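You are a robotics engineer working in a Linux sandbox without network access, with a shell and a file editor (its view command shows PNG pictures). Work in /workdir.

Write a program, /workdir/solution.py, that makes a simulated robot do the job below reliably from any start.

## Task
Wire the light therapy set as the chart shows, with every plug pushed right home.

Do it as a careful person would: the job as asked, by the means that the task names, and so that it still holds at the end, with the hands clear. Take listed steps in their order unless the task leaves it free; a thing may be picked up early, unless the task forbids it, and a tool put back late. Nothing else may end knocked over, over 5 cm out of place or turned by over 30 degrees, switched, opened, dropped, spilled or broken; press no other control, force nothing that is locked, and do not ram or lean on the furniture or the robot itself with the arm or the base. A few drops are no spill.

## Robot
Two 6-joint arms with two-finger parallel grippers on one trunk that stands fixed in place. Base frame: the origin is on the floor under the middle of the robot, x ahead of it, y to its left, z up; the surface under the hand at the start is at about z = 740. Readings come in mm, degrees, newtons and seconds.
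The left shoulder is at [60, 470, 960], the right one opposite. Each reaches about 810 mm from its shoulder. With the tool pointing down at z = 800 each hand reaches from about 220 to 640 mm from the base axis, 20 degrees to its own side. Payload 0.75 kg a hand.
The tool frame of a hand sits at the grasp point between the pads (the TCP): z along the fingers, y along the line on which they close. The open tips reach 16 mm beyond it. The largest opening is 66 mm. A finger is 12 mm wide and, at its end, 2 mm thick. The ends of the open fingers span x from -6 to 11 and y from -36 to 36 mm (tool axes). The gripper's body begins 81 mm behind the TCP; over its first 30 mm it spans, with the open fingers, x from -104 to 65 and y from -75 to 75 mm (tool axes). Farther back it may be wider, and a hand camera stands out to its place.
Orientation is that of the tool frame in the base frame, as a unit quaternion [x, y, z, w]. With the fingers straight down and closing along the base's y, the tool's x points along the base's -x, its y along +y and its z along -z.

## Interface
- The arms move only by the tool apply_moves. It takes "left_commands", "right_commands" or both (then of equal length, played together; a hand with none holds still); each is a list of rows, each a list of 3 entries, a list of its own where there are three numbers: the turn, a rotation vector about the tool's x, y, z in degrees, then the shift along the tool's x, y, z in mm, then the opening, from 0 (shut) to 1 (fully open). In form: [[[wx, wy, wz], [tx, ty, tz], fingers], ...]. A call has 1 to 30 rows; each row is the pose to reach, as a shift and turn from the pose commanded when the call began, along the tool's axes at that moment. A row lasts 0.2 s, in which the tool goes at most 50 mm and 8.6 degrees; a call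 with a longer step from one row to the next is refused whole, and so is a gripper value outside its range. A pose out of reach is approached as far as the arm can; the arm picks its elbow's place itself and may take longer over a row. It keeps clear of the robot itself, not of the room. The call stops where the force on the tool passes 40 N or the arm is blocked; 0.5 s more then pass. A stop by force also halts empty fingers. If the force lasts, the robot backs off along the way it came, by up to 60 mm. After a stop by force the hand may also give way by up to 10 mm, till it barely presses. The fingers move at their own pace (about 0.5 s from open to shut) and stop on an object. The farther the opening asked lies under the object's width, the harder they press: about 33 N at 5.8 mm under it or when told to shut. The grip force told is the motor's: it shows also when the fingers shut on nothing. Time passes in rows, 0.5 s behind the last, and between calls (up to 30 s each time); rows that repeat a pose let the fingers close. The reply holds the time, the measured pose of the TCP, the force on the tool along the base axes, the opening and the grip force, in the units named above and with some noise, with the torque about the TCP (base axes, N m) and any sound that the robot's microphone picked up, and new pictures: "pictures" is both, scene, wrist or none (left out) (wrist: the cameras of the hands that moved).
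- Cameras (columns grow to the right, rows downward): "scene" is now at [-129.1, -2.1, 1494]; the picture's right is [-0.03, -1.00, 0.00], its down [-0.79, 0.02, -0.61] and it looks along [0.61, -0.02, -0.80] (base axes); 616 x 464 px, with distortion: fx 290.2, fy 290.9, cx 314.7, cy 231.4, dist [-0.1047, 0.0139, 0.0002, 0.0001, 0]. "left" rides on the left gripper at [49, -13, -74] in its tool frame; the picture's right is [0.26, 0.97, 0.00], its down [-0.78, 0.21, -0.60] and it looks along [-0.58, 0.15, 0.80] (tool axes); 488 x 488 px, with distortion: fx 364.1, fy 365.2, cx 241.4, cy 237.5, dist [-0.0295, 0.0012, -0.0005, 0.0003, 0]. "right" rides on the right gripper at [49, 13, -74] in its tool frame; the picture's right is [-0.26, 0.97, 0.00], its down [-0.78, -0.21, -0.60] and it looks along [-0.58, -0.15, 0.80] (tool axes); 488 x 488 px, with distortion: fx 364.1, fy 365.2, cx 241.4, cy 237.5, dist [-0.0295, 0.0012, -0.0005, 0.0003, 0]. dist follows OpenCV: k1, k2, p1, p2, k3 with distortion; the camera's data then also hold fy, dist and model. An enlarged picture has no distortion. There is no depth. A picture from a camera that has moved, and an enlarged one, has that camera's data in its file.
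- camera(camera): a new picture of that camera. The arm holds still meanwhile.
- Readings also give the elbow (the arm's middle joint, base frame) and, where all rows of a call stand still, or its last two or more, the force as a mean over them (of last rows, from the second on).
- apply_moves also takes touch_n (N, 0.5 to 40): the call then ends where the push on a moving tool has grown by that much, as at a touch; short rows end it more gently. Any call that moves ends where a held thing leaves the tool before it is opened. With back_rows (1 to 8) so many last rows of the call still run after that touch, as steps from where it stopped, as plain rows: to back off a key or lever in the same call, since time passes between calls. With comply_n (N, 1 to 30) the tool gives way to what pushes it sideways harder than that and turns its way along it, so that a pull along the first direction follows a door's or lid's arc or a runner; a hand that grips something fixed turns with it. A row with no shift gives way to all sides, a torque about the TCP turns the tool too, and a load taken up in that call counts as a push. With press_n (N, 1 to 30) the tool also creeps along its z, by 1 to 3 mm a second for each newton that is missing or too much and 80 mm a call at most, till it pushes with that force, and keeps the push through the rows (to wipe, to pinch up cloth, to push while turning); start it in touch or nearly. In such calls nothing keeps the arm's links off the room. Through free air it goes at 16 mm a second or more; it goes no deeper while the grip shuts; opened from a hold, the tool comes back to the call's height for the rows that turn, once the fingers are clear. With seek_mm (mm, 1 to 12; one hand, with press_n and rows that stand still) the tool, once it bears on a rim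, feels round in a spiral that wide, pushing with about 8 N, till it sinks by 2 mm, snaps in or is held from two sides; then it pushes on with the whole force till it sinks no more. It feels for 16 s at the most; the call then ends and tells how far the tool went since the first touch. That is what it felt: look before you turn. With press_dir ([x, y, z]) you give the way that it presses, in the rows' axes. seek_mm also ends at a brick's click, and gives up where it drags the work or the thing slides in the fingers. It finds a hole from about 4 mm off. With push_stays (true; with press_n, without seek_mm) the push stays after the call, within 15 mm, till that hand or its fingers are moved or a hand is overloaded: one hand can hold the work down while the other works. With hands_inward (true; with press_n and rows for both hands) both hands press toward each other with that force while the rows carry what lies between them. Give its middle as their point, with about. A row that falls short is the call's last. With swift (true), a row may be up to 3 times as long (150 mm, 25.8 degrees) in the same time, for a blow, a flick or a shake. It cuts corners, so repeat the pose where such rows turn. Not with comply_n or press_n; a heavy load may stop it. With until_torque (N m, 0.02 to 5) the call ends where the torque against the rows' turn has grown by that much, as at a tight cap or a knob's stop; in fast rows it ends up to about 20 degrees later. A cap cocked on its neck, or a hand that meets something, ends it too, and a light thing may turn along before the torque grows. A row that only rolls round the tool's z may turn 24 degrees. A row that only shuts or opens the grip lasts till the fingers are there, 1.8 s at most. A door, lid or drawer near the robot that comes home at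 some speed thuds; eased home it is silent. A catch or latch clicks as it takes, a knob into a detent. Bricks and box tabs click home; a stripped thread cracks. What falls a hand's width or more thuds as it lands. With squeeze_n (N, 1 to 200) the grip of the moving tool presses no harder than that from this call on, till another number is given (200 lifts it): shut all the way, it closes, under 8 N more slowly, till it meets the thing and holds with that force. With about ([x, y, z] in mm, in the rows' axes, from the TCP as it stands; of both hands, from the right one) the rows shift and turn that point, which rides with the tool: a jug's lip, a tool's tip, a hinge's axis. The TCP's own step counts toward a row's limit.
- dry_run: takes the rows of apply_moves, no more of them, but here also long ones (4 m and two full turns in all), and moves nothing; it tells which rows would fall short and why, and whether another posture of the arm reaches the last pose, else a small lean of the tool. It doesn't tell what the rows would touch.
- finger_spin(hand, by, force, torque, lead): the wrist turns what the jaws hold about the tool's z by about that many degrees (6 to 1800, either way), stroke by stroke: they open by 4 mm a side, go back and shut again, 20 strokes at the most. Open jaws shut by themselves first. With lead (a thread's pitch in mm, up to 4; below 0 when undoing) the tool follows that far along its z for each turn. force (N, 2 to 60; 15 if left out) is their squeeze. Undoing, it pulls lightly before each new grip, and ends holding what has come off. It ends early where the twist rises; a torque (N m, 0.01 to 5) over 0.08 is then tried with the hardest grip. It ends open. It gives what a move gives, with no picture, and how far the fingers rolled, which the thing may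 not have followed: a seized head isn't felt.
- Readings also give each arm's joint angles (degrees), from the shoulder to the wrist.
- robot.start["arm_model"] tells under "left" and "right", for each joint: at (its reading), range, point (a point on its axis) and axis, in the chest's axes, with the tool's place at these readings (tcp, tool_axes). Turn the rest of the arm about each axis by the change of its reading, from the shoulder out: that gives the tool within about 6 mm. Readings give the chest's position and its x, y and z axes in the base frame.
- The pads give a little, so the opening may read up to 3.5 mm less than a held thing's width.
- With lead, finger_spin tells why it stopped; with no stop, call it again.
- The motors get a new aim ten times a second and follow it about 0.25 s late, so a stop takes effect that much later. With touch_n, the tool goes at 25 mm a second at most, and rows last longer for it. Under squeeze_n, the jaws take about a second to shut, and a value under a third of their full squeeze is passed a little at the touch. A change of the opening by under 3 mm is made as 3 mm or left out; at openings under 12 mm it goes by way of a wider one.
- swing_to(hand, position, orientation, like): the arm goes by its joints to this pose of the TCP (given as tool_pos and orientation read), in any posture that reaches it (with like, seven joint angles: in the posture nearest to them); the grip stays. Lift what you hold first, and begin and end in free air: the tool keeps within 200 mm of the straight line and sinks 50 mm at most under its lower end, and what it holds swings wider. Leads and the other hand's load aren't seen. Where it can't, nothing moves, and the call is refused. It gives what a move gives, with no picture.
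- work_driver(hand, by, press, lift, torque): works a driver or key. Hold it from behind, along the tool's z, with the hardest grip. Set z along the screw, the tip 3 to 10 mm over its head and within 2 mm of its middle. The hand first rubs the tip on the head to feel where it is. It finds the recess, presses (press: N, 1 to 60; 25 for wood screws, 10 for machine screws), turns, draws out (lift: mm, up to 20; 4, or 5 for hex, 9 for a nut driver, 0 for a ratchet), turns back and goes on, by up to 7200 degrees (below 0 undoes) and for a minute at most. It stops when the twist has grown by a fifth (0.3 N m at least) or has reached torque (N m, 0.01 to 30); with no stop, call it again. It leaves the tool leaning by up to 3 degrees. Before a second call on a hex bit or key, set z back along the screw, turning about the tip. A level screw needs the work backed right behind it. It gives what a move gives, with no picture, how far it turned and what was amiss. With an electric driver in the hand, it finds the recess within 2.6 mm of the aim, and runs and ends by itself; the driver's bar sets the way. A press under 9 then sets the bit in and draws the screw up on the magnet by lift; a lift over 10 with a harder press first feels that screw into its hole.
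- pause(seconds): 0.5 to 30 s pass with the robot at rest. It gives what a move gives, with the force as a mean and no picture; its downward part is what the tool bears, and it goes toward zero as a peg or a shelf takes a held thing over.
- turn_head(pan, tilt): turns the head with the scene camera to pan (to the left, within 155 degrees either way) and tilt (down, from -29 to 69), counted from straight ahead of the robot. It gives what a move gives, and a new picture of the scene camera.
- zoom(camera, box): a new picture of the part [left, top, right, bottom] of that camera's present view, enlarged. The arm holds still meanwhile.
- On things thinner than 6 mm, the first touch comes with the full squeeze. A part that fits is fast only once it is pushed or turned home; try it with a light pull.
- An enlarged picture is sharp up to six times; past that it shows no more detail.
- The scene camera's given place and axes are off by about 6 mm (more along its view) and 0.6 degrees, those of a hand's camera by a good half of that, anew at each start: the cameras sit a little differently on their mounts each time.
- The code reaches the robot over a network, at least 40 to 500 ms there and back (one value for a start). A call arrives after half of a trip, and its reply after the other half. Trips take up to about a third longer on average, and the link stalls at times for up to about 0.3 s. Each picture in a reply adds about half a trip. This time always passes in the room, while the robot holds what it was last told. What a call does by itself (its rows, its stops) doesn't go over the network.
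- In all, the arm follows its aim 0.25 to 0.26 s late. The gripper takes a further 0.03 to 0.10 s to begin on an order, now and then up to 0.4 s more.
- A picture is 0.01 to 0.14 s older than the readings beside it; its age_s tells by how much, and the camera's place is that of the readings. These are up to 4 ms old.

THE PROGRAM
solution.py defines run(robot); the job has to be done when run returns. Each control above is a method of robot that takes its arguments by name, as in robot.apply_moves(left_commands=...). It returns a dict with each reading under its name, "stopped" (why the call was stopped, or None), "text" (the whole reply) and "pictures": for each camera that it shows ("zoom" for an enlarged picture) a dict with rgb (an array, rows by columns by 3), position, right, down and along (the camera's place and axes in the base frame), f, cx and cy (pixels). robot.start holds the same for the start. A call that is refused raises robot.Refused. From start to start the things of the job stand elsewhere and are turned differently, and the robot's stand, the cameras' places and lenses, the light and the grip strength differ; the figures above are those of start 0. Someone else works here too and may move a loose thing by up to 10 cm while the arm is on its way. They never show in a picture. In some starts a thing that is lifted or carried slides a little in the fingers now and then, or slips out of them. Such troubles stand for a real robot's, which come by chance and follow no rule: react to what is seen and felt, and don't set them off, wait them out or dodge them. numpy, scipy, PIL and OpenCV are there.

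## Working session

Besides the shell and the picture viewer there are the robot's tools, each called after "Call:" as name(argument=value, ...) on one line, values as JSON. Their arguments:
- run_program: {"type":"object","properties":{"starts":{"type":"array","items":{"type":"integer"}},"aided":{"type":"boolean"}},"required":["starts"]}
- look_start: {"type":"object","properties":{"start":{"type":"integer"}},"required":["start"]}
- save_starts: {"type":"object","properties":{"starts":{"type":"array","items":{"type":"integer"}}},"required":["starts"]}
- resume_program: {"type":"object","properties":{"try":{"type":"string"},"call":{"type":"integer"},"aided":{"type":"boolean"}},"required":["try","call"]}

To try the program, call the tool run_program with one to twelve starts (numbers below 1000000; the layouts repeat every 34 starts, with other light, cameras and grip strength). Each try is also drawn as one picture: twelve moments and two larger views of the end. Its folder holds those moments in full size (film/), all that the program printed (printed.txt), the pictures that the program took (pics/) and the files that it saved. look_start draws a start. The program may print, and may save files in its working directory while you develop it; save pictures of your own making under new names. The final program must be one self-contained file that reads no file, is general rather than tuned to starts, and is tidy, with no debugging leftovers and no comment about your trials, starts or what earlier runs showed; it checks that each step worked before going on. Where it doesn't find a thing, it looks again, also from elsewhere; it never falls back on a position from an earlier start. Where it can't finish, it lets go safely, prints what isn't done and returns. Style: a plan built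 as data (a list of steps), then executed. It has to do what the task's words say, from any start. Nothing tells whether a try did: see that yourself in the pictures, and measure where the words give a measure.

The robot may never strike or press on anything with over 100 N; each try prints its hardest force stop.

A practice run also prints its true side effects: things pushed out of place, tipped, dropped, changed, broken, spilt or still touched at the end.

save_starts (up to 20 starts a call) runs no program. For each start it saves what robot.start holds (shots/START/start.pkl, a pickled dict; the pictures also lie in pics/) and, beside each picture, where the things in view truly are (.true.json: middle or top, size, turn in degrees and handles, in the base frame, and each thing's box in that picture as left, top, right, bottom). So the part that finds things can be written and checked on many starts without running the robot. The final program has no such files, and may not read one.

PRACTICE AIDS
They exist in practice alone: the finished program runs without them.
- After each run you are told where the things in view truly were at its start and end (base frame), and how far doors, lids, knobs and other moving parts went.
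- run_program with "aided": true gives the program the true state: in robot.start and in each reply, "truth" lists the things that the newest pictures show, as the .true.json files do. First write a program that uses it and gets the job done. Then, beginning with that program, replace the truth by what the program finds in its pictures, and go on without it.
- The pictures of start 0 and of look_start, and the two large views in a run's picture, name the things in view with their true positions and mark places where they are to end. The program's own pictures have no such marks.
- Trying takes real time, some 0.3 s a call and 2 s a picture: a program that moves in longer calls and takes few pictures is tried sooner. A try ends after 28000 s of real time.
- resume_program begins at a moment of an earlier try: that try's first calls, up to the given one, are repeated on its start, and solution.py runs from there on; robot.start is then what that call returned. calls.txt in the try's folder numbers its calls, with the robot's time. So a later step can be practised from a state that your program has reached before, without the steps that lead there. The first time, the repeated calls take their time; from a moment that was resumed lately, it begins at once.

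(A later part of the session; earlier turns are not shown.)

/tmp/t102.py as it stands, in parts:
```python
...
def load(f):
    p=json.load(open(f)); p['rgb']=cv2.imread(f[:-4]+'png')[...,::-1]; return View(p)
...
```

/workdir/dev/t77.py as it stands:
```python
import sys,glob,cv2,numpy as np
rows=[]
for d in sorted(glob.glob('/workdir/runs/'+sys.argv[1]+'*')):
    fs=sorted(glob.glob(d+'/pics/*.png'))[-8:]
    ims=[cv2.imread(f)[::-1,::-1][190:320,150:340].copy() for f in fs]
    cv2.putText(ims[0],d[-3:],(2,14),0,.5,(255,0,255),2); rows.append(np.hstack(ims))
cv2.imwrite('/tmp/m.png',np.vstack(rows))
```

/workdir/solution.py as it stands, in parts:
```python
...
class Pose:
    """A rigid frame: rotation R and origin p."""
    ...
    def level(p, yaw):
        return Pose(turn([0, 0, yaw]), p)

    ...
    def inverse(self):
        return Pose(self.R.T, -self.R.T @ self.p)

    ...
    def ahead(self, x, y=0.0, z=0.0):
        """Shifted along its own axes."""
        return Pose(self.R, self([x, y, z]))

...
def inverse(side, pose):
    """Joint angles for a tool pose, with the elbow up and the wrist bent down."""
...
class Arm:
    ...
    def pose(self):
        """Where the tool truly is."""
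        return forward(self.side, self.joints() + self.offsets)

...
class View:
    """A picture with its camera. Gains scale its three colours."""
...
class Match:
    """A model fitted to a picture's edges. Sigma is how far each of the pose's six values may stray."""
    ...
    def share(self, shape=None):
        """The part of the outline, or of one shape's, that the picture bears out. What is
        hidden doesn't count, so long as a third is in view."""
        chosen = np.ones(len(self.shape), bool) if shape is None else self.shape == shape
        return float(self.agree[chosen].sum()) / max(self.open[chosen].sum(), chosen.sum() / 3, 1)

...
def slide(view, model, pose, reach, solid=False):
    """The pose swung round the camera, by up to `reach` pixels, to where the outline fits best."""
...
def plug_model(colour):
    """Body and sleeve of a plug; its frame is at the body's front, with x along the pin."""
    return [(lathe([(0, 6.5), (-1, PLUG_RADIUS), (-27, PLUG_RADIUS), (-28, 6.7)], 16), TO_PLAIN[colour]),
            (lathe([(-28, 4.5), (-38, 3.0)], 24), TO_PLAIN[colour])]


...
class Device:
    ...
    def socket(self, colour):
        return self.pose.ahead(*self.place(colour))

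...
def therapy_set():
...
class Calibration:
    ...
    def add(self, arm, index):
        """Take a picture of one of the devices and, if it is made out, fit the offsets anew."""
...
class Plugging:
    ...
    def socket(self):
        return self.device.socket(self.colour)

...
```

Call:
run_program(starts=[340,341,342,343,344,345,346,347,348,349,350,351])

```text
start 340: the program ran to its end; ended at 1138 s after 603 calls; force stops 0; side effects: none; picture: runs/043_start340/film.png
truly, at the start (base frame, mm): red lead middle [311.0, 186.0, 752.0]; red plug middle [293.0, 42.0, 756.0], turned -54.0 degrees; red plug middle [335.0, 43.0, 756.0], turned -4.0 degrees; yellow lead middle [320.0, -201.0, 752.0]; yellow plug middle [295.0, -66.0, 756.0], turned -173.0 degrees; yellow plug middle [338.0, -65.0, 756.0], turned -165.0 degrees; black lead middle [395.0, 189.0, 752.0]; black plug middle [377.0, 54.0, 756.0], turned -29.0 degrees; black plug middle [419.0, 56.0, 756.0], turned -91.0 degrees; blue lead middle [404.0, -199.0, 752.0]; blue plug middle [380.0, -56.0, 756.0], turned -4.0 degrees; blue plug middle [421.0, -55.0, 756.0], turned -171.0 degrees; lead board middle [357.0, -6.0, 744.0], turned -89.0 degrees; red light panel middle [569.0, -208.0, 813.0], turned -94.0 degrees; light controller middle [580.0, -10.0, 782.0], turned -92.0 degrees; blue light panel middle [608.0, 191.0, 813.0], turned -88.0 degrees
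truly, at the end (base frame, mm): red lead middle [378.0, -149.0, 757.0]; red plug middle [523.0, -204.0, 770.0], turned 85.0 degrees; red plug middle [515.0, -86.0, 770.0], turned -90.0 degrees; yellow lead middle [469.0, -221.0, 757.0]; yellow plug middle [507.0, -34.0, 770.0], turned -92.0 degrees; yellow plug middle [530.0, -374.0, 770.0], turned -91.0 degrees; black lead middle [394.0, 214.0, 756.0]; black plug middle [508.0, 71.0, 770.0], turned -89.0 degrees; black plug middle [503.0, 340.0, 770.0], turned 74.0 degrees; blue lead middle [404.0, 118.0, 758.0]; blue plug middle [562.0, 189.0, 770.0], turned -179.0 degrees; blue plug middle [517.0, 18.0, 770.0], turned 89.0 degrees; power pack middle [566.0, 324.0, 771.0], turned -105.0 degrees; session timer middle [585.0, -373.0, 782.0], turned -89.0 degrees
All eight plugs are home.

start 341: the program ran to its end; ended at 1027 s after 628 calls; force stops 0; side effects: none; picture: runs/043_start341/film.png
truly, at the start (base frame, mm): red lead middle [311.0, 201.0, 752.0]; red plug middle [295.0, 57.0, 756.0], turned -53.0 degrees; red plug middle [337.0, 59.0, 756.0], turned -4.0 degrees; yellow lead middle [326.0, -186.0, 752.0]; yellow plug middle [299.0, -51.0, 756.0], turned -173.0 degrees; yellow plug middle [341.0, -49.0, 756.0], turned -164.0 degrees; black lead middle [395.0, 205.0, 752.0]; black plug middle [379.0, 71.0, 756.0], turned -28.0 degrees; black plug middle [421.0, 72.0, 756.0], turned -90.0 degrees; blue lead middle [409.0, -183.0, 752.0]; blue plug middle [383.0, -40.0, 756.0], turned -3.0 degrees; blue plug middle [425.0, -38.0, 756.0], turned -170.0 degrees; lead board middle [360.0, 9.0, 744.0], turned -88.0 degrees; blue light panel middle [565.0, 209.0, 813.0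], turned -98.0 degrees; red light panel middle [596.0, -204.0, 813.0], turned -104.0 degrees; light controller middle [590.0, 0.0, 782.0], turned -90.0 degrees
truly, at the end (base frame, mm): red lead middle [399.0, -143.0, 757.0]; red plug middle [551.0, -193.0, 770.0], turned 75.0 degrees; red plug middle [526.0, -78.0, 770.0], turned -63.0 degrees; yellow lead middle [483.0, -190.0, 758.0]; yellow plug middle [518.0, -26.0, 770.0], turned -90.0 degrees; yellow plug middle [543.0, -342.0, 770.0], turned -99.0 degrees; black lead middle [398.0, 215.0, 756.0]; black plug middle [516.0, 79.0, 770.0], turned 34.0 degrees; black plug middle [503.0, 366.0, 770.0], turned 90.0 degrees; blue lead middle [423.0, 172.0, 760.0]; blue plug middle [519.0, 216.0, 770.0], turned -100.0 degrees; blue plug middle [526.0, 26.0, 770.0], turned -91.0 degrees; power pack middle [566.0, 378.0, 771.0], turned -80.0 degrees; session timer middle [597.0, -350.0, 782.0], turned -98.0 degrees; blue light panel middle [565.0, 209.0, 813.0], turned -98.0 degrees
All eight plugs are home.

start 342: the program ran to its end; ended at 1308 s after 625 calls; force stops 0; side effects: none; picture: runs/043_start342/film.png
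truly, at the start (base frame, mm): red lead middle [322.0, 216.0, 752.0]; red plug middle [302.0, 72.0, 756.0], turned -55.0 degrees; red plug middle [344.0, 72.0, 756.0], turned -5.0 degrees; yellow lead middle [326.0, -172.0, 752.0]; yellow plug middle [303.0, -36.0, 756.0], turned -174.0 degrees; yellow plug middle [345.0, -36.0, 756.0], turned -165.0 degrees; black lead middle [406.0, 217.0, 752.0]; black plug middle [386.0, 83.0, 756.0], turned -30.0 degrees; black plug middle [428.0, 84.0, 756.0], turned -92.0 degrees; blue lead middle [409.0, -171.0, 752.0]; blue plug middle [387.0, -27.0, 756.0], turned -5.0 degrees; blue plug middle [429.0, -27.0, 756.0], turned -172.0 degrees; lead board middle [366.0, 23.0, 744.0], turned -89.0 degrees; red light panel middle [565.0, -200.0, 813.0], turned -89.0 degrees; light controller middle [574.0, 4.0, 782.0], turned -93.0 degrees; blue light panel middle [612.0, 197.0, 813.0], turned -88.0 degrees
truly, at the end (base frame, mm): red lead middle [374.0, -150.0, 757.0]; red plug middle [519.0, -201.0, 770.0], turned 89.0 degrees; red plug middle [506.0, -70.0, 770.0], turned 87.0 degrees; yellow lead middle [482.0, -169.0, 759.0]; yellow plug middle [501.0, -18.0, 770.0], turned -93.0 degrees; yellow plug middle [583.0, -331.0, 770.0], turned -119.0 degrees; black lead middle [424.0, 226.0, 756.0]; black plug middle [505.0, 87.0, 770.0], turned -90.0 degrees; black plug middle [567.0, 357.0, 770.0], turned 33.0 degrees; blue lead middle [404.0, 138.0, 760.0]; blue plug middle [565.0, 195.0, 770.0], turned 95.0 degrees; blue plug middle [512.0, 34.0, 770.0], turned 87.0 degrees; red light panel middle [565.0, -200.0, 813.0], turned -89.0 degrees
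All eight plugs are home.

start 343: the program ran to its end; ended at 1311 s after 719 calls; force stops 0; side effects: none; picture: runs/043_start343/film.png
truly, at the start (base frame, mm): red lead middle [315.0, 180.0, 752.0]; red plug middle [294.0, 36.0, 756.0], turned -56.0 degrees; red plug middle [335.0, 36.0, 756.0], turned -6.0 degrees; yellow lead middle [315.0, -208.0, 752.0]; yellow plug middle [293.0, -72.0, 756.0], turned -175.0 degrees; yellow plug middle [336.0, -72.0, 756.0], turned -166.0 degrees; black lead middle [399.0, 180.0, 752.0]; black plug middle [378.0, 46.0, 756.0], turned -31.0 degrees; black plug middle [420.0, 46.0, 756.0], turned -92.0 degrees; blue lead middle [398.0, -208.0, 752.0]; blue plug middle [378.0, -64.0, 756.0], turned -6.0 degrees; blue plug middle [419.0, -64.0, 756.0], turned -173.0 degrees; red light panel middle [574.0, -209.0, 813.0], turned -91.0 degrees; lead board middle [357.0, -14.0, 744.0], turned -90.0 degrees; light controller middle [573.0, -15.0, 782.0], turned -96.0 degrees; blue light panel middle [569.0, 193.0, 813.0], turned -67.0 degrees
truly, at the end (base frame, mm): red lead middle [375.0, -156.0, 757.0]; red plug middle [528.0, -208.0, 770.0], turned 89.0 degrees; red plug middle [501.0, -86.0, 770.0], turned 73.0 degrees; yellow lead middle [430.0, -191.0, 757.0]; yellow plug middle [498.0, -33.0, 770.0], turned -97.0 degrees; yellow plug middle [572.0, -336.0, 770.0], turned -97.0 degrees; black lead middle [387.0, 204.0, 756.0]; black plug middle [507.0, 71.0, 770.0], turned 79.0 degrees; black plug middle [502.0, 331.0, 770.0], turned -75.0 degrees; blue lead middle [389.0, 73.0, 763.0]; blue plug middle [526.0, 175.0, 770.0], turned 115.0 degrees; blue plug middle [512.0, 18.0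, 770.0], turned -97.0 degrees; power pack middle [566.0, 340.0, 771.0], turned -82.0 degrees
All eight plugs are home.

start 344: the program ran to its end; ended at 995 s after 628 calls; force stops 0; side effects: none; picture: runs/043_start344/film.png
truly, at the start (base frame, mm): red lead middle [318.0, 282.0, 752.0]; red plug middle [296.0, 138.0, 756.0], turned -56.0 degrees; red plug middle [337.0, 138.0, 756.0], turned -6.0 degrees; yellow lead middle [314.0, -106.0, 752.0]; yellow plug middle [294.0, 30.0, 756.0], turned -175.0 degrees; yellow plug middle [336.0, 30.0, 756.0], turned -167.0 degrees; black lead middle [402.0, 281.0, 752.0]; black plug middle [380.0, 147.0, 756.0], turned -31.0 degrees; black plug middle [422.0, 147.0, 756.0], turned -93.0 degrees; blue lead middle [398.0, -107.0, 752.0]; blue plug middle [379.0, 37.0, 756.0], turned -6.0 degrees; blue plug middle [420.0, 37.0, 756.0], turned -173.0 degrees; lead board middle [358.0, 87.0, 744.0], turned -91.0 degrees; red light panel middle [567.0, -134.0, 813.0], turned -102.0 degrees; blue light panel middle [599.0, 250.0, 813.0], turned -99.0 degrees; light controller middle [586.0, 55.0, 782.0], turned -89.0 degrees
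truly, at the end (base frame, mm): red lead middle [381.0, -70.0, 757.0]; red plug middle [522.0, -125.0, 770.0], turned 78.0 degrees; red plug middle [523.0, -23.0, 770.0], turned 88.0 degrees; yellow lead middle [489.0, -128.0, 754.0]; yellow plug middle [515.0, 28.0, 770.0], turned 93.0 degrees; yellow plug middle [535.0, -273.0, 770.0], turned -106.0 degrees; black lead middle [432.0, 276.0, 756.0]; black plug middle [511.0, 133.0, 770.0], turned -81.0 degrees; black plug middle [575.0, 411.0, 770.0], turned 7.0 degrees; blue lead middle [435.0, 226.0, 757.0]; blue plug middle [553.0, 258.0, 770.0], turned 82.0 degrees; blue plug middle [522.0, 81.0, 770.0], turned 92.0 degrees; lead board middle [358.0, 87.0, 744.0], turned -91.0 degrees; session timer middle [589.0, -285.0, 782.0], turned -102.0 degrees
All eight plugs are home.

start 345: the program ran to its end; ended at 1165 s after 611 calls; force stops 0; side effects: none; picture: runs/043_start345/film.png
truly, at the start (base frame, mm): red lead middle [329.0, 180.0, 752.0]; red plug middle [302.0, 37.0, 756.0], turned -58.0 degrees; red plug middle [344.0, 36.0, 756.0], turned -8.0 degrees; yellow lead middle [314.0, -207.0, 752.0]; yellow plug middle [298.0, -71.0, 756.0], turned -177.0 degrees; yellow plug middle [340.0, -72.0, 756.0], turned -168.0 degrees; black lead middle [412.0, 177.0, 752.0]; black plug middle [386.0, 44.0, 756.0], turned -33.0 degrees; black plug middle [428.0, 43.0, 756.0], turned -95.0 degrees; blue lead middle [397.0, -210.0, 752.0]; blue plug middle [382.0, -66.0, 756.0], turned -8.0 degrees; blue plug middle [424.0, -67.0, 756.0], turned -175.0 degrees; lead board middle [363.0, -15.0, 744.0], turned -92.0 degrees; light controller middle [587.0, 12.0, 782.0], turned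 -73.0 degrees; red light panel middle [610.0, -202.0, 813.0], turned -79.0 degrees; blue light panel middle [607.0, 214.0, 813.0], turned -82.0 degrees
truly, at the end (base frame, mm): red lead middle [419.0, -177.0, 757.0]; red plug middle [564.0, -211.0, 770.0], turned 100.0 degrees; red plug middle [548.0, -81.0, 770.0], turned -74.0 degrees; yellow lead middle [496.0, -216.0, 755.0]; yellow plug middle [525.0, -34.0, 770.0], turned -77.0 degrees; yellow plug middle [532.0, -356.0, 770.0], turned 94.0 degrees; black lead middle [406.0, 207.0, 756.0]; black plug middle [493.0, 66.0, 770.0], turned -71.0 degrees; black plug middle [536.0, 348.0, 770.0], turned -85.0 degrees; blue lead middle [407.0, 108.0, 758.0]; blue plug middle [560.0, 209.0, 770.0], turned 99.0 degrees; blue plug middle [518.0, 18.0, 770.0], turned 107.0 degrees; session timer middle [585.0, -344.0, 782.0], turned -77.0 degrees; power pack middle [601.0, 350.0, 771.0], turned -88.0 degrees
All eight plugs are home.

start 346: the program ran to its end; ended at 1116 s after 634 calls; force stops 0; side effects: none; picture: runs/043_start346/film.png
truly, at the start (base frame, mm): red lead middle [324.0, 145.0, 752.0]; red plug middle [298.0, 2.0, 756.0], turned -57.0 degrees; red plug middle [340.0, 1.0, 756.0], turned -8.0 degrees; yellow lead middle [312.0, -242.0, 752.0]; yellow plug middle [295.0, -106.0, 756.0], turned -176.0 degrees; yellow plug middle [337.0, -107.0, 756.0], turned -168.0 degrees; black lead middle [408.0, 143.0, 752.0]; black plug middle [383.0, 10.0, 756.0], turned -32.0 degrees; black plug middle [425.0, 9.0, 756.0], turned -94.0 degrees; blue lead middle [396.0, -245.0, 752.0]; blue plug middle [379.0, -100.0, 756.0], turned -7.0 degrees; blue plug middle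 [421.0, -102.0, 756.0], turned -174.0 degrees; lead board middle [360.0, -50.0, 744.0], turned -92.0 degrees; blue light panel middle [564.0, 150.0, 813.0], turned -95.0 degrees; light controller middle [579.0, -52.0, 782.0], turned -89.0 degrees; red light panel middle [575.0, -251.0, 813.0], turned -93.0 degrees
truly, at the end (base frame, mm): red lead middle [382.0, -199.0, 757.0]; red plug middle [528.0, -249.0, 770.0], turned 86.0 degrees; red plug middle [517.0, -131.0, 770.0], turned -90.0 degrees; yellow lead middle [486.0, -258.0, 756.0]; yellow plug middle [507.0, -80.0, 770.0], turned -89.0 degrees; yellow plug middle [564.0, -404.0, 770.0], turned -110.0 degrees; black lead middle [415.0, 158.0, 757.0]; black plug middle [503.0, 25.0, 770.0], turned -86.0 degrees; black plug middle [559.0, 284.0, 770.0], turned -81.0 degrees; blue lead middle [420.0, 119.0, 763.0]; blue plug middle [517.0, 154.0, 770.0], turned 84.0 degrees; blue plug middle [514.0, -27.0, 770.0], turned -90.0 degrees; red light panel middle [575.0, -251.0, 813.0], turned -93.0 degrees
All eight plugs are home.

start 347: the program ran to its end; ended at 1072 s after 615 calls; force stops 0; side effects: none; picture: runs/043_start347/film.png
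truly, at the start (base frame, mm): red lead middle [308.0, 234.0, 752.0]; red plug middle [294.0, 90.0, 756.0], turned -53.0 degrees; red plug middle [336.0, 92.0, 756.0], turned -3.0 degrees; yellow lead middle [328.0, -153.0, 752.0]; yellow plug middle [300.0, -18.0, 756.0], turned -172.0 degrees; yellow plug middle [342.0, -16.0, 756.0], turned -163.0 degrees; black lead middle [391.0, 239.0, 752.0]; black plug middle [377.0, 104.0, 756.0], turned -27.0 degrees; black plug middle [419.0, 106.0, 756.0], turned -89.0 degrees; blue lead middle [412.0, -148.0, 752.0]; blue plug middle [383.0, -6.0, 756.0], turned -3.0 degrees; blue plug middle [425.0, -4.0, 756.0], turned -170.0 degrees; lead board middle [360.0, 43.0, 744.0], turned -87.0 degrees; blue light panel middle [583.0, 204.0, 813.0], turned -76.0 degrees; light controller middle [584.0, -4.0, 782.0], turned -96.0 degrees; red light panel middle [578.0, -205.0, 813.0], turned -88.0 degrees
truly, at the end (base frame, mm): red lead middle [383.0, -150.0, 757.0]; red plug middle [532.0, -207.0, 770.0], turned -86.0 degrees; red plug middle [512.0, -75.0, 770.0], turned 85.0 degrees; yellow lead middle [483.0, -192.0, 760.0]; yellow plug middle [509.0, -23.0, 770.0], turned -96.0 degrees; yellow plug middle [565.0, -334.0, 770.0], turned -111.0 degrees; black lead middle [427.0, 211.0, 757.0]; black plug middle [518.0, 81.0, 770.0], turned -81.0 degrees; black plug middle [569.0, 325.0, 770.0], turned -68.0 degrees; blue lead middle [414.0, 157.0, 758.0]; blue plug middle [538.0, 193.0, 770.0], turned 104.0 degrees; blue plug middle [523.0, 28.0, 770.0], turned 84.0 degrees
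All eight plugs are home.

start 348: the program ran to its end; ended at 1091 s after 614 calls; force stops 0; side effects: none; picture: runs/043_start348/film.png
truly, at the start (base frame, mm): red lead middle [327.0, 110.0, 752.0]; red plug middle [304.0, -33.0, 756.0], turned -57.0 degrees; red plug middle [345.0, -34.0, 756.0], turned -7.0 degrees; yellow lead middle [321.0, -278.0, 752.0]; yellow plug middle [302.0, -141.0, 756.0], turned -176.0 degrees; yellow plug middle [344.0, -142.0, 756.0], turned -167.0 degrees; black lead middle [411.0, 109.0, 752.0]; black plug middle [388.0, -24.0, 756.0], turned -31.0 degrees; black plug middle [430.0, -25.0, 756.0], turned -93.0 degrees; blue lead middle [404.0, -279.0, 752.0]; blue plug middle [386.0, -135.0, 756.0], turned -6.0 degrees; blue plug middle [428.0, -135.0, 756.0], turned -174.0 degrees; lead board middle [366.0, -84.0, 744.0], turned -91.0 degrees; light controller middle [568.0, -85.0, 782.0], turned -81.0 degrees; blue light panel middle [598.0, 109.0, 813.0], turned -89.0 degrees; red light panel middle [586.0, -316.0, 813.0], turned -108.0 degrees
truly, at the end (base frame, mm): red lead middle [392.0, -248.0, 757.0]; red plug middle [542.0, -301.0, 770.0], turned 69.0 degrees; red plug middle [518.0, -172.0, 770.0], turned -76.0 degrees; yellow lead middle [482.0, -284.0, 760.0]; yellow plug middle [502.0, -122.0, 770.0], turned -82.0 degrees; yellow plug middle [560.0, -436.0, 770.0], turned -105.0 degrees; black lead middle [390.0, 110.0, 756.0]; black plug middle [482.0, -20.0, 770.0], turned -79.0 degrees; black plug middle [521.0, 252.0, 770.0], turned 76.0 degrees; blue lead middle [403.0, 53.0, 764.0]; blue plug middle [551.0, 108.0, 770.0], turned 91.0 degrees; blue plug middle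 [501.0, -69.0, 770.0], turned 116.0 degrees; power pack middle [575.0, 286.0, 771.0], turned -58.0 degrees; red light panel middle [586.0, -316.0, 813.0], turned -108.0 degrees; lead board middle [373.0, -89.0, 744.0], turned -92.0 degrees
All eight plugs are home.

start 349: the program ran to its end; ended at 1050 s after 656 calls; force stops 0; side effects: none; picture: runs/043_start349/film.png
truly, at the start (base frame, mm): red lead middle [328.0, 270.0, 752.0]; red plug middle [305.0, 126.0, 756.0], turned -56.0 degrees; red plug middle [347.0, 126.0, 756.0], turned -7.0 degrees; yellow lead middle [322.0, -118.0, 752.0]; yellow plug middle [303.0, 18.0, 756.0], turned -176.0 degrees; yellow plug middle [345.0, 17.0, 756.0], turned -167.0 degrees; black lead middle [412.0, 269.0, 752.0]; black plug middle [389.0, 135.0, 756.0], turned -31.0 degrees; black plug middle [431.0, 134.0, 756.0], turned -93.0 degrees; blue lead middle [406.0, -119.0, 752.0]; blue plug middle [387.0, 25.0, 756.0], turned -6.0 degrees; blue plug middle [429.0, 24.0, 756.0], turned -173.0 degrees; lead board middle [367.0, 75.0, 744.0], turned -91.0 degrees; blue light panel middle [605.0, 249.0, 813.0], turned -97.0 degrees; red light panel middle [601.0, -160.0, 813.0], turned -102.0 degrees; light controller middle [590.0, 57.0, 782.0], turned -93.0 degrees
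truly, at the end (base frame, mm): red lead middle [401.0, -92.0, 757.0]; red plug middle [555.0, -150.0, 770.0], turned 78.0 degrees; red plug middle [523.0, -19.0, 770.0], turned 86.0 degrees; yellow lead middle [478.0, -158.0, 760.0]; yellow plug middle [517.0, 33.0, 770.0], turned -98.0 degrees; yellow plug middle [519.0, -311.0, 770.0], turned 100.0 degrees; black lead middle [402.0, 285.0, 756.0]; black plug middle [519.0, 138.0, 770.0], turned 84.0 degrees; black plug middle [514.0, 412.0, 770.0], turned -93.0 degrees; blue lead middle [445.0, 230.0, 758.0]; blue plug middle [559.0, 254.0, 770.0], turned -101.0 degrees; blue plug middle [527.0, 85.0, 770.0], turned -95.0 degrees; power pack middle [578.0, 403.0, 771.0], turned -98.0 degrees; session timer middle [573.0, -301.0, 782.0], turned -80.0 degrees
All eight plugs are home.

start 350: the program ran to its end; ended at 1080 s after 623 calls; force stops 0; side effects: none; picture: runs/043_start350/film.png
truly, at the start (base frame, mm): red lead middle [312.0, 185.0, 752.0]; red plug middle [295.0, 41.0, 756.0], turned -54.0 degrees; red plug middle [337.0, 42.0, 756.0], turned -4.0 degrees; yellow lead middle [325.0, -202.0, 752.0]; yellow plug middle [299.0, -67.0, 756.0], turned -173.0 degrees; yellow plug middle [341.0, -66.0, 756.0], turned -164.0 degrees; black lead middle [395.0, 188.0, 752.0]; black plug middle [379.0, 54.0, 756.0], turned -29.0 degrees; black plug middle [421.0, 55.0, 756.0], turned -90.0 degrees; blue lead middle [408.0, -199.0, 752.0]; blue plug middle [383.0, -56.0, 756.0], turned -4.0 degrees; blue plug middle [425.0, -55.0, 756.0], turned -171.0 degrees; lead board middle [360.0, -7.0, 744.0], turned -88.0 degrees; blue light panel middle [563.0, 196.0, 813.0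], turned -101.0 degrees; red light panel middle [598.0, -212.0, 813.0], turned -88.0 degrees; light controller middle [590.0, 0.0, 782.0], turned -90.0 degrees
truly, at the end (base frame, mm): red lead middle [402.0, -167.0, 756.0]; red plug middle [551.0, -213.0, 770.0], turned -86.0 degrees; red plug middle [526.0, -78.0, 770.0], turned -84.0 degrees; yellow lead middle [485.0, -201.0, 757.0]; yellow plug middle [518.0, -26.0, 770.0], turned -90.0 degrees; yellow plug middle [528.0, -361.0, 770.0], turned 80.0 degrees; black lead middle [419.0, 203.0, 756.0]; black plug middle [516.0, 78.0, 770.0], turned -85.0 degrees; black plug middle [558.0, 323.0, 770.0], turned -72.0 degrees; blue lead middle [386.0, 119.0, 757.0]; blue plug middle [517.0, 205.0, 770.0], turned 90.0 degrees; blue plug middle [526.0, 26.0, 770.0], turned 93.0 degrees; session timer middle [581.0, -372.0, 782.0], turned -101.0 degrees
All eight plugs are home.

start 351: the program ran to its end; ended at 1071 s after 587 calls; force stops 0; side effects: none; picture: runs/043_start351/film.png
truly, at the start (base frame, mm): red lead middle [309.0, 162.0, 752.0]; red plug middle [295.0, 17.0, 756.0], turned -53.0 degrees; red plug middle [337.0, 19.0, 756.0], turned -3.0 degrees; yellow lead middle [328.0, -225.0, 752.0]; yellow plug middle [300.0, -91.0, 756.0], turned -172.0 degrees; yellow plug middle [343.0, -89.0, 756.0], turned -163.0 degrees; black lead middle [393.0, 166.0, 752.0]; black plug middle [379.0, 31.0, 756.0], turned -28.0 degrees; black plug middle [421.0, 34.0, 756.0], turned -90.0 degrees; blue lead middle [412.0, -221.0, 752.0]; blue plug middle [384.0, -79.0, 756.0], turned -3.0 degrees; blue plug middle [426.0, -77.0, 756.0], turned -170.0 degrees; lead board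 middle [361.0, -30.0, 744.0], turned -87.0 degrees; light controller middle [572.0, -60.0, 782.0], turned -95.0 degrees; red light panel middle [611.0, -256.0, 813.0], turned -101.0 degrees; blue light panel middle [603.0, 151.0, 813.0], turned -100.0 degrees
truly, at the end (base frame, mm): red lead middle [400.0, -212.0, 757.0]; red plug middle [565.0, -248.0, 770.0], turned 79.0 degrees; red plug middle [502.0, -132.0, 770.0], turned -89.0 degrees; yellow lead middle [473.0, -259.0, 758.0]; yellow plug middle [498.0, -80.0, 770.0], turned -96.0 degrees; yellow plug middle [549.0, -411.0, 770.0], turned -99.0 degrees; black lead middle [399.0, 168.0, 756.0]; black plug middle [505.0, 24.0, 770.0], turned -93.0 degrees; black plug middle [519.0, 301.0, 770.0], turned -66.0 degrees; blue lead middle [401.0, 88.0, 758.0]; blue plug middle [557.0, 159.0, 770.0], turned 85.0 degrees; blue plug middle [511.0, -29.0, 770.0], turned -96.0 degrees; power pack middle [583.0, 298.0, 771.0], turned -93.0 degrees; session timer middle [603.0, -418.0, 782.0], turned -98.0 degrees
All eight plugs are home.
```

```bash
cd /workdir; cat > dev/end043.txt <<'E'
340 523 -204 515 -86 507 -34 530 -374 508 71 503 340 562 189 517 18
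341 551 -193 526 -78 518 -26 543 -342 516 79 503 366 519 216 526 26
342 519 -201 506 -70 501 -18 583 -331 505 87 567 357 565 195 512 34
343 528 -208 501 -86 498 -33 572 -336 507 71 502 331 526 175 512 18
344 522 -125 523 -23 515 28 535 -273 511 133 575 411 553 258 522 81
345 564 -211 548 -81 525 -34 532 -356 493 66 536 348 560 209 518 18
346 528 -249 517 -131 507 -80 564 -404 503 25 559 284 517 154 514 -27
347 532 -207 512 -75 509 -23 565 -334 518 81 569 325 538 193 523 28
348 542 -301 518 -172 502 -122 560 -436 482 -20 521 252 551 108 501 -69
349 555 -150 523 -19 517 33 519 -311 519 138 514 412 559 254 527 85
350 551 -213 526 -78 518 -26 528 -361 516 78 558 323 517 205 526 26
351 565 -248 502 -132 498 -80 549 -411 505 24 519 301 557 159 511 -29
E
python3 dev/t98.py dev/end043.txt | sed -E 's/[a-z ]{4}\.[a-z]{3}//g'; python3 dev/t77.py 043; python3 dev/t99.py 043_start343; cp dev/m.png dev/m1.png; python3 dev/t99.py 043 ends; cmp solution.py runs/043_start340/solution.py && cmp solution.py runs/042_start30/solution.py && echo same file
```

```text
340  -0.6/ 0.7  -0.5/-0.1   0.6/-0.3  -0.4/-0.1  -0.5/-0.4   0.6/-0.3   0.5/-0.0   0.0/-0.6
341   0.0/ 1.0   0.0/ 0.0   0.0/ 0.0   0.0/ 0.0   0.0/ 0.5  -0.2/-0.2   0.1/ 0.4   1.1/ 0.4
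342  -0.8/ 0.3  -0.6/-0.3  -0.3/-0.8  -0.0/-0.5   0.5/-0.4  -0.5/-0.2  -13.2/ 1.6   0.4/ 0.3
343   0.6/ 0.6   0.1/ 0.4   0.7/ 0.3   0.2/-0.1   0.1/ 0.2  -0.5/ 0.2  -0.1/ 1.3   0.6/-0.0
344  -0.4/ 1.3  -0.5/ 1.1  -0.5/ 0.2   0.4/ 1.1   0.2/ 0.7  -0.6/-0.6  -0.2/ 0.7   0.5/-1.1
345   0.1/ 1.1   0.2/-0.1   0.7/ 0.1   0.5/ 0.5   0.7/ 1.6   0.4/-0.1  -2.1/-0.2   1.0/ 0.3
346   0.6/ 0.3   0.6/ 0.1   0.5/-0.7  -0.6/ 0.1   0.7/-0.1   0.5/-0.5  -0.4/ 1.4   0.4/-0.3
347   0.5/-0.4   0.0/-0.6   0.6/-0.7   0.2/-0.1  -0.2/ 0.2  -0.5/-0.4   0.2/-0.9   1.2/-0.7
348   0.8/-0.3  -0.3/ 0.3  -1.0/-0.2  -1.0/-0.1   0.5/-0.2  -0.0/ 0.7  -1.7/ 3.1  -0.2/-0.2
349   1.1/-0.8   0.4/-1.3  -0.4/-1.8  -1.1/-1.4  -0.2/-0.6   0.6/ 0.2   0.4/-0.5   0.6/ 0.0
350   0.0/ 0.0   0.0/ 0.0   0.0/ 0.0   0.0/ 0.0   0.4/ 0.1   0.5/ 0.6  -0.4/ 0.7   0.3/-0.4
351   0.1/-0.2  -0.5/-0.4  -0.0/-0.4  -0.5/ 0.2   0.2/-0.1   0.2/-0.9  -0.0/ 0.4   0.1/-0.4
same file
```

View /tmp/m.png

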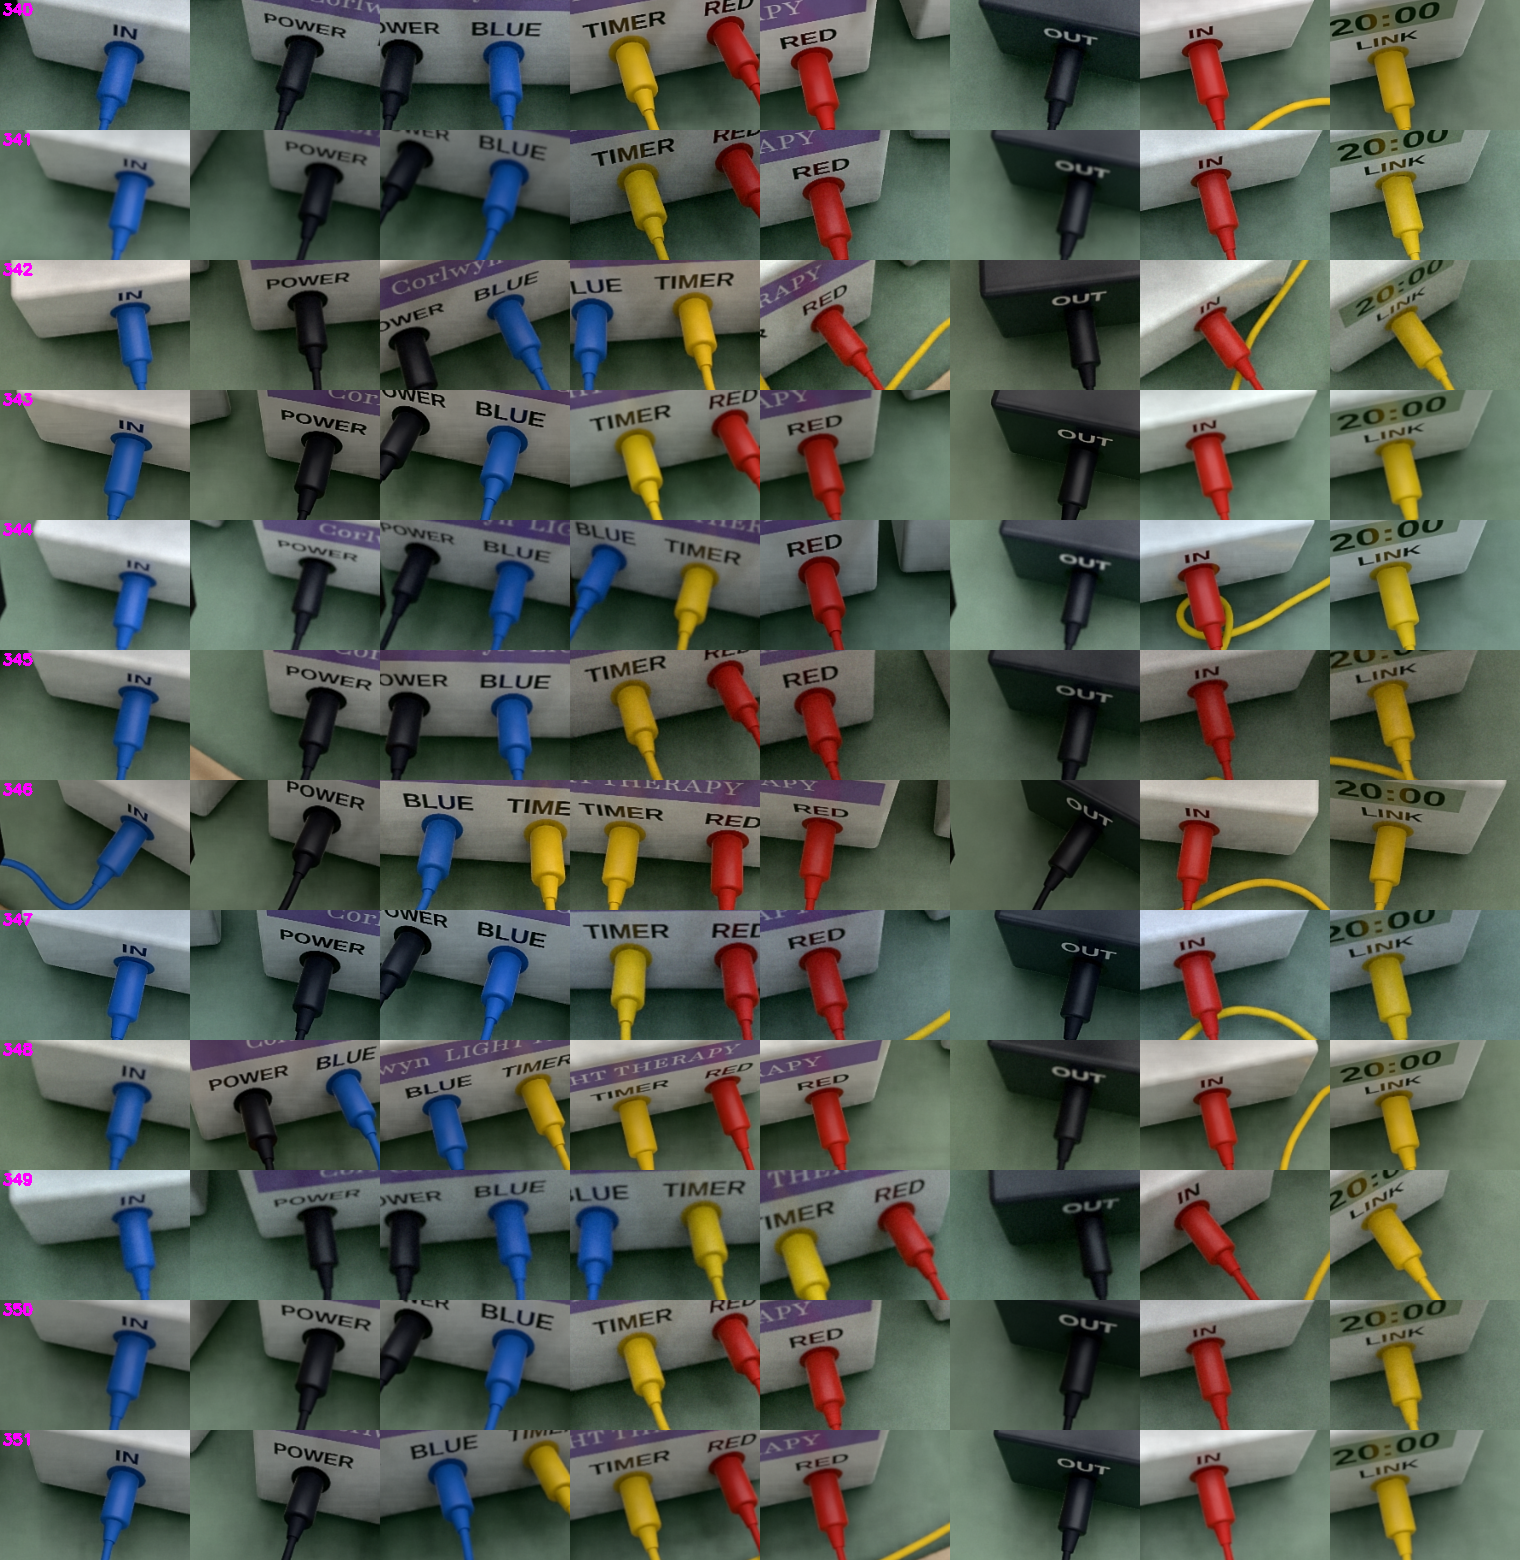

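View /workdir/dev/m.png

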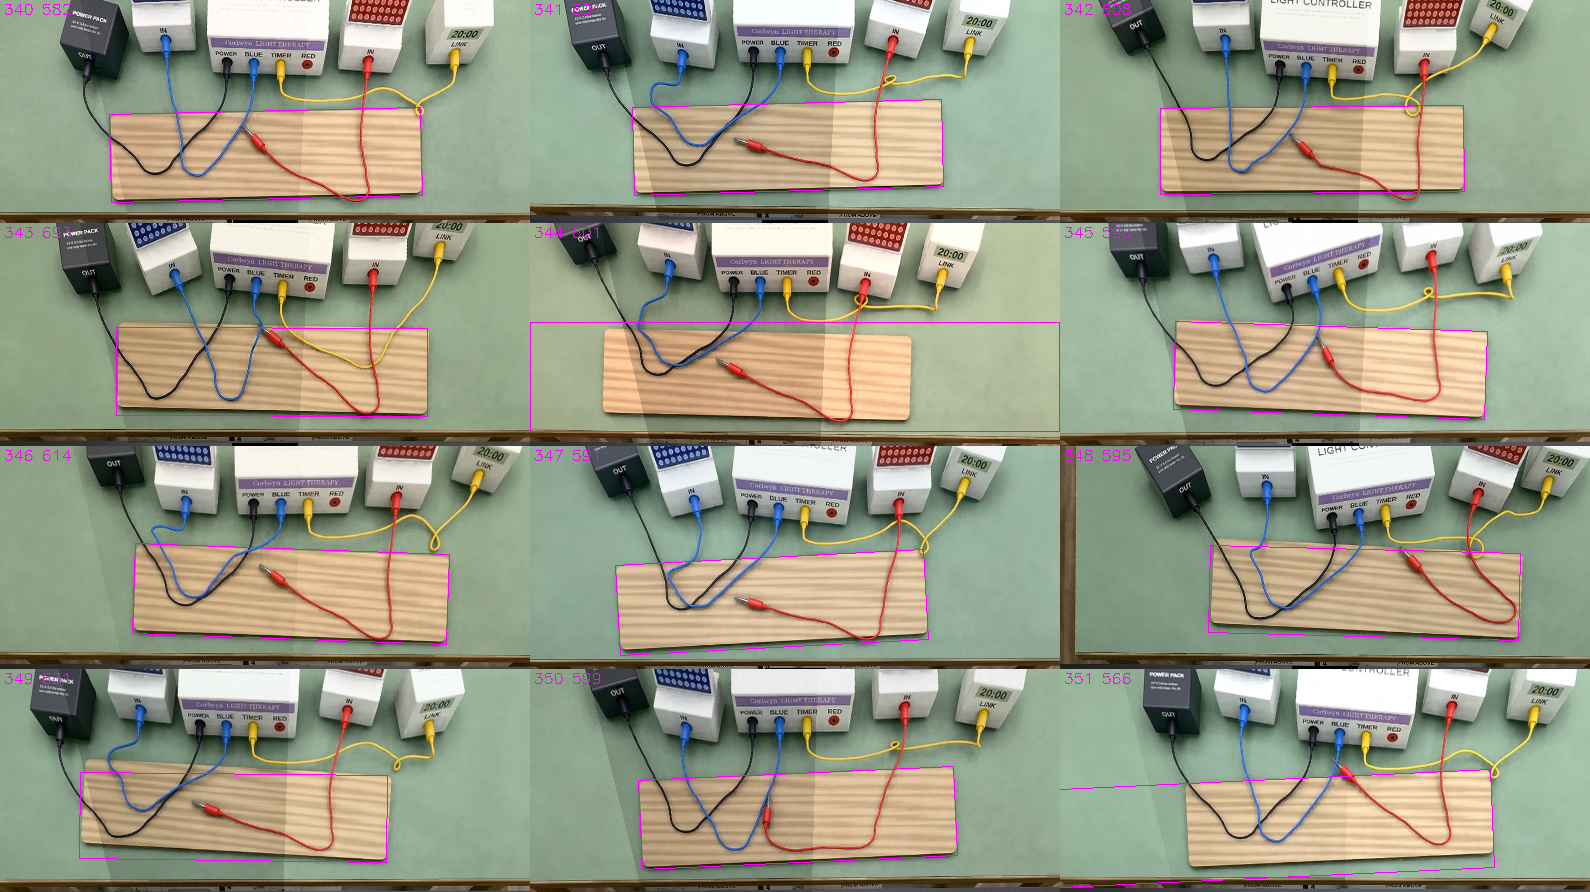

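View /workdir/dev/m1.png

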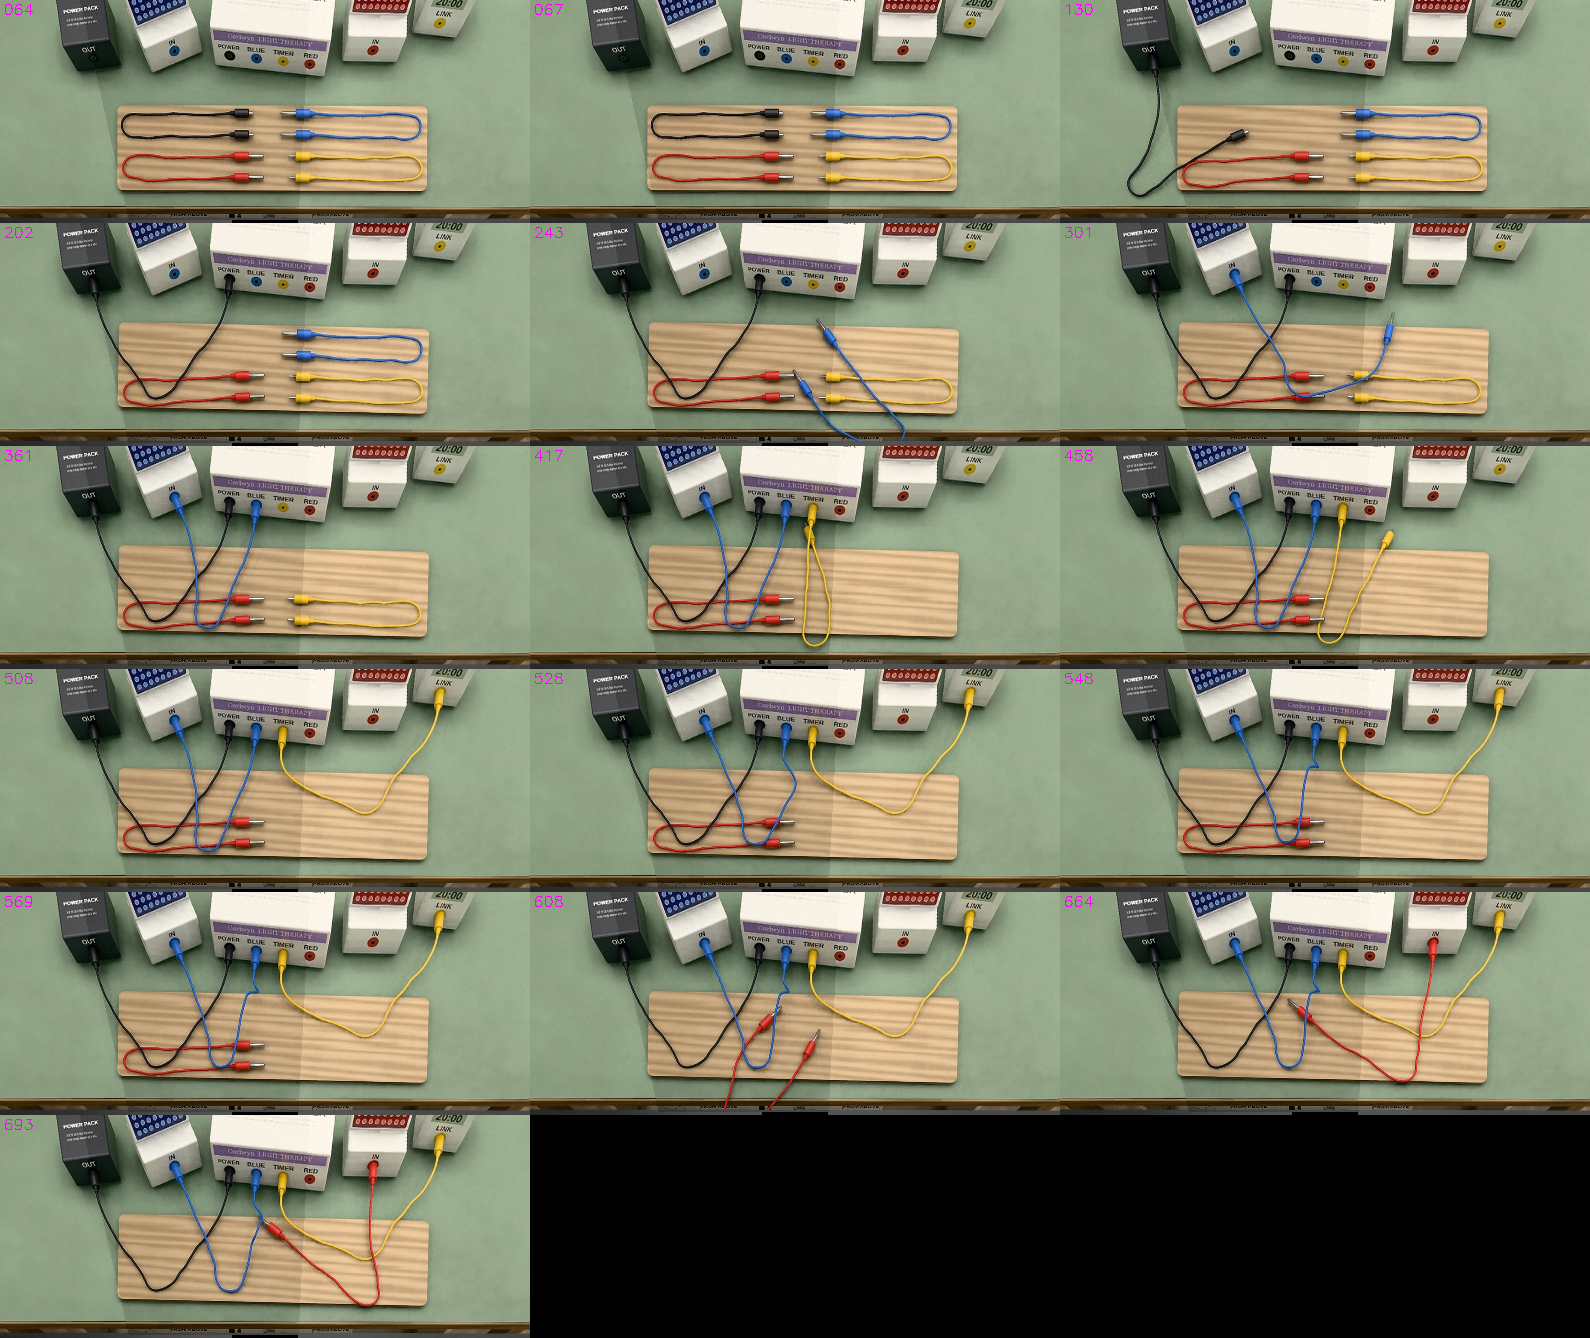

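```bash
cd /workdir; python3 - <<'E'
import glob,json,pickle
exec(open('/workdir/solution.py').read())
LAY=pickle.load(open('/workdir/dev/layouts.pkl','rb'))
for s,back in ((342,13),(340,0),(341,0),(347,0),(351,0)):
    f=sorted(glob.glob(f'runs/043_start{s}/pics/*.json'))[-1]; p=json.load(open(f)); p['rgb']=cv2.imread(f[:-4]+'png')[...,::-1]; v=View(p)
    d=therapy_set()['timer']; d.entered.add('yellow'); t=LAY[s%34]['session timer']; pose=Pose.level([*t['centre'][:2],740],t['yaw']+90).ahead(back-42.5)
    m=Match(v,d.model,slide(v,d.model,pose,70),(15,15,15,5,5,5),(14,10,6,4,3,2,2)); d.pose=m.pose; so=d.socket('yellow')
    fit=max((Match(v,plug_model('yellow'),so.ahead(-g),(3,1,1,.1,3,2),(6,4,3,2,2),solid=True) for g in (0,3,6)),key=lambda m:m.agree.sum())
    print(s,round(m.share(),2),round(fit.share(),2),'gap',round(-so.inverse()(fit.pose.p)[0],1))
E
grep -nE "# dev|trace\(|truth|pickle|[^_]open\(" solution.py; cmp solution.py dev/final_042.py && echo final in place
```

```text
342 0.92 0.78 gap 0.5
340 0.93 0.7 gap -1.7
341 0.93 0.71 gap -1.8
347 0.92 0.67 gap -1.8
351 0.92 0.71 gap -1.7
final in place
```

```bash
cd /workdir; ls runs/043_start342/film; tail -4 runs/043_start342/calls.txt; cat > solution.py <<'E'
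def run(robot):
    seen = {}
    for pan, tilt in ((-28, 42), (-22, 46), (-34, 40)):
        for t in robot.turn_head(pan=pan, tilt=tilt)["truth"]:
            if t["name"] in ("session timer", "yellow plug"):
                seen[t["name"], round(t["centre"][1] / 50)] = (t["centre"], t.get("yaw"), t.get("size"))
    print(seen)
E
```

```text
00_0s.png
01_59s.png
02_98s.png
03_158s.png
04_221s.png
05_310s.png
06_438s.png
07_604s.png
08_785s.png
09_971s.png
10_1138s.png
11_1308s.png
622 1301.0 s camera
623 1304.0 s apply_moves
624 1304.5 s camera
625 1308.2 s apply_moves
```

Call:
resume_program(try="043_start342", call=625, aided=true)

```text
start 342: the program ran to its end; ended at 1314 s after 3 calls; force stops 0; side effects: none; picture: runs/044_start342/film.png
truly, at the start (base frame, mm): red lead middle [322.0, 216.0, 752.0]; red plug middle [302.0, 72.0, 756.0], turned -55.0 degrees; red plug middle [344.0, 72.0, 756.0], turned -5.0 degrees; yellow lead middle [326.0, -172.0, 752.0]; yellow plug middle [303.0, -36.0, 756.0], turned -174.0 degrees; yellow plug middle [345.0, -36.0, 756.0], turned -165.0 degrees; black lead middle [406.0, 217.0, 752.0]; black plug middle [386.0, 83.0, 756.0], turned -30.0 degrees; black plug middle [428.0, 84.0, 756.0], turned -92.0 degrees; blue lead middle [409.0, -171.0, 752.0]; blue plug middle [387.0, -27.0, 756.0], turned -5.0 degrees; blue plug middle [429.0, -27.0, 756.0], turned -172.0 degrees; lead board middle [366.0, 23.0, 744.0], turned -89.0 degrees; red light panel middle [565.0, -200.0, 813.0], turned -89.0 degrees; light controller middle [574.0, 4.0, 782.0], turned -93.0 degrees; blue light panel middle [612.0, 197.0, 813.0], turned -88.0 degrees
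truly, at the end (base frame, mm): red lead middle [374.0, -150.0, 757.0]; red plug middle [519.0, -201.0, 770.0], turned 89.0 degrees; red plug middle [506.0, -70.0, 770.0], turned 87.0 degrees; yellow lead middle [482.0, -169.0, 759.0]; yellow plug middle [501.0, -18.0, 770.0], turned -93.0 degrees; yellow plug middle [583.0, -331.0, 770.0], turned -119.0 degrees; black lead middle [424.0, 226.0, 756.0]; black plug middle [505.0, 87.0, 770.0], turned -90.0 degrees; black plug middle [567.0, 357.0, 770.0], turned 33.0 degrees; blue lead middle [404.0, 138.0, 760.0]; blue plug middle [565.0, 195.0, 770.0], turned 95.0 degrees; blue plug middle [512.0, 34.0, 770.0], turned 87.0 degrees; red light panel middle [565.0, -200.0, 813.0], turned -89.0 degrees
{('yellow plug', 0): ([501.0, -18.0, 770.0], -93.0, [15.0, 15.0, 52.0]), ('yellow plug', -7): ([583.0, -331.0, 770.0], -119.0, [15.0, 15.0, 52.0])}
```

```bash
cd /workdir && cp dev/final_042.py solution.py && cmp solution.py runs/043_start340/solution.py && echo "final restored"
```

```text
final restored
```

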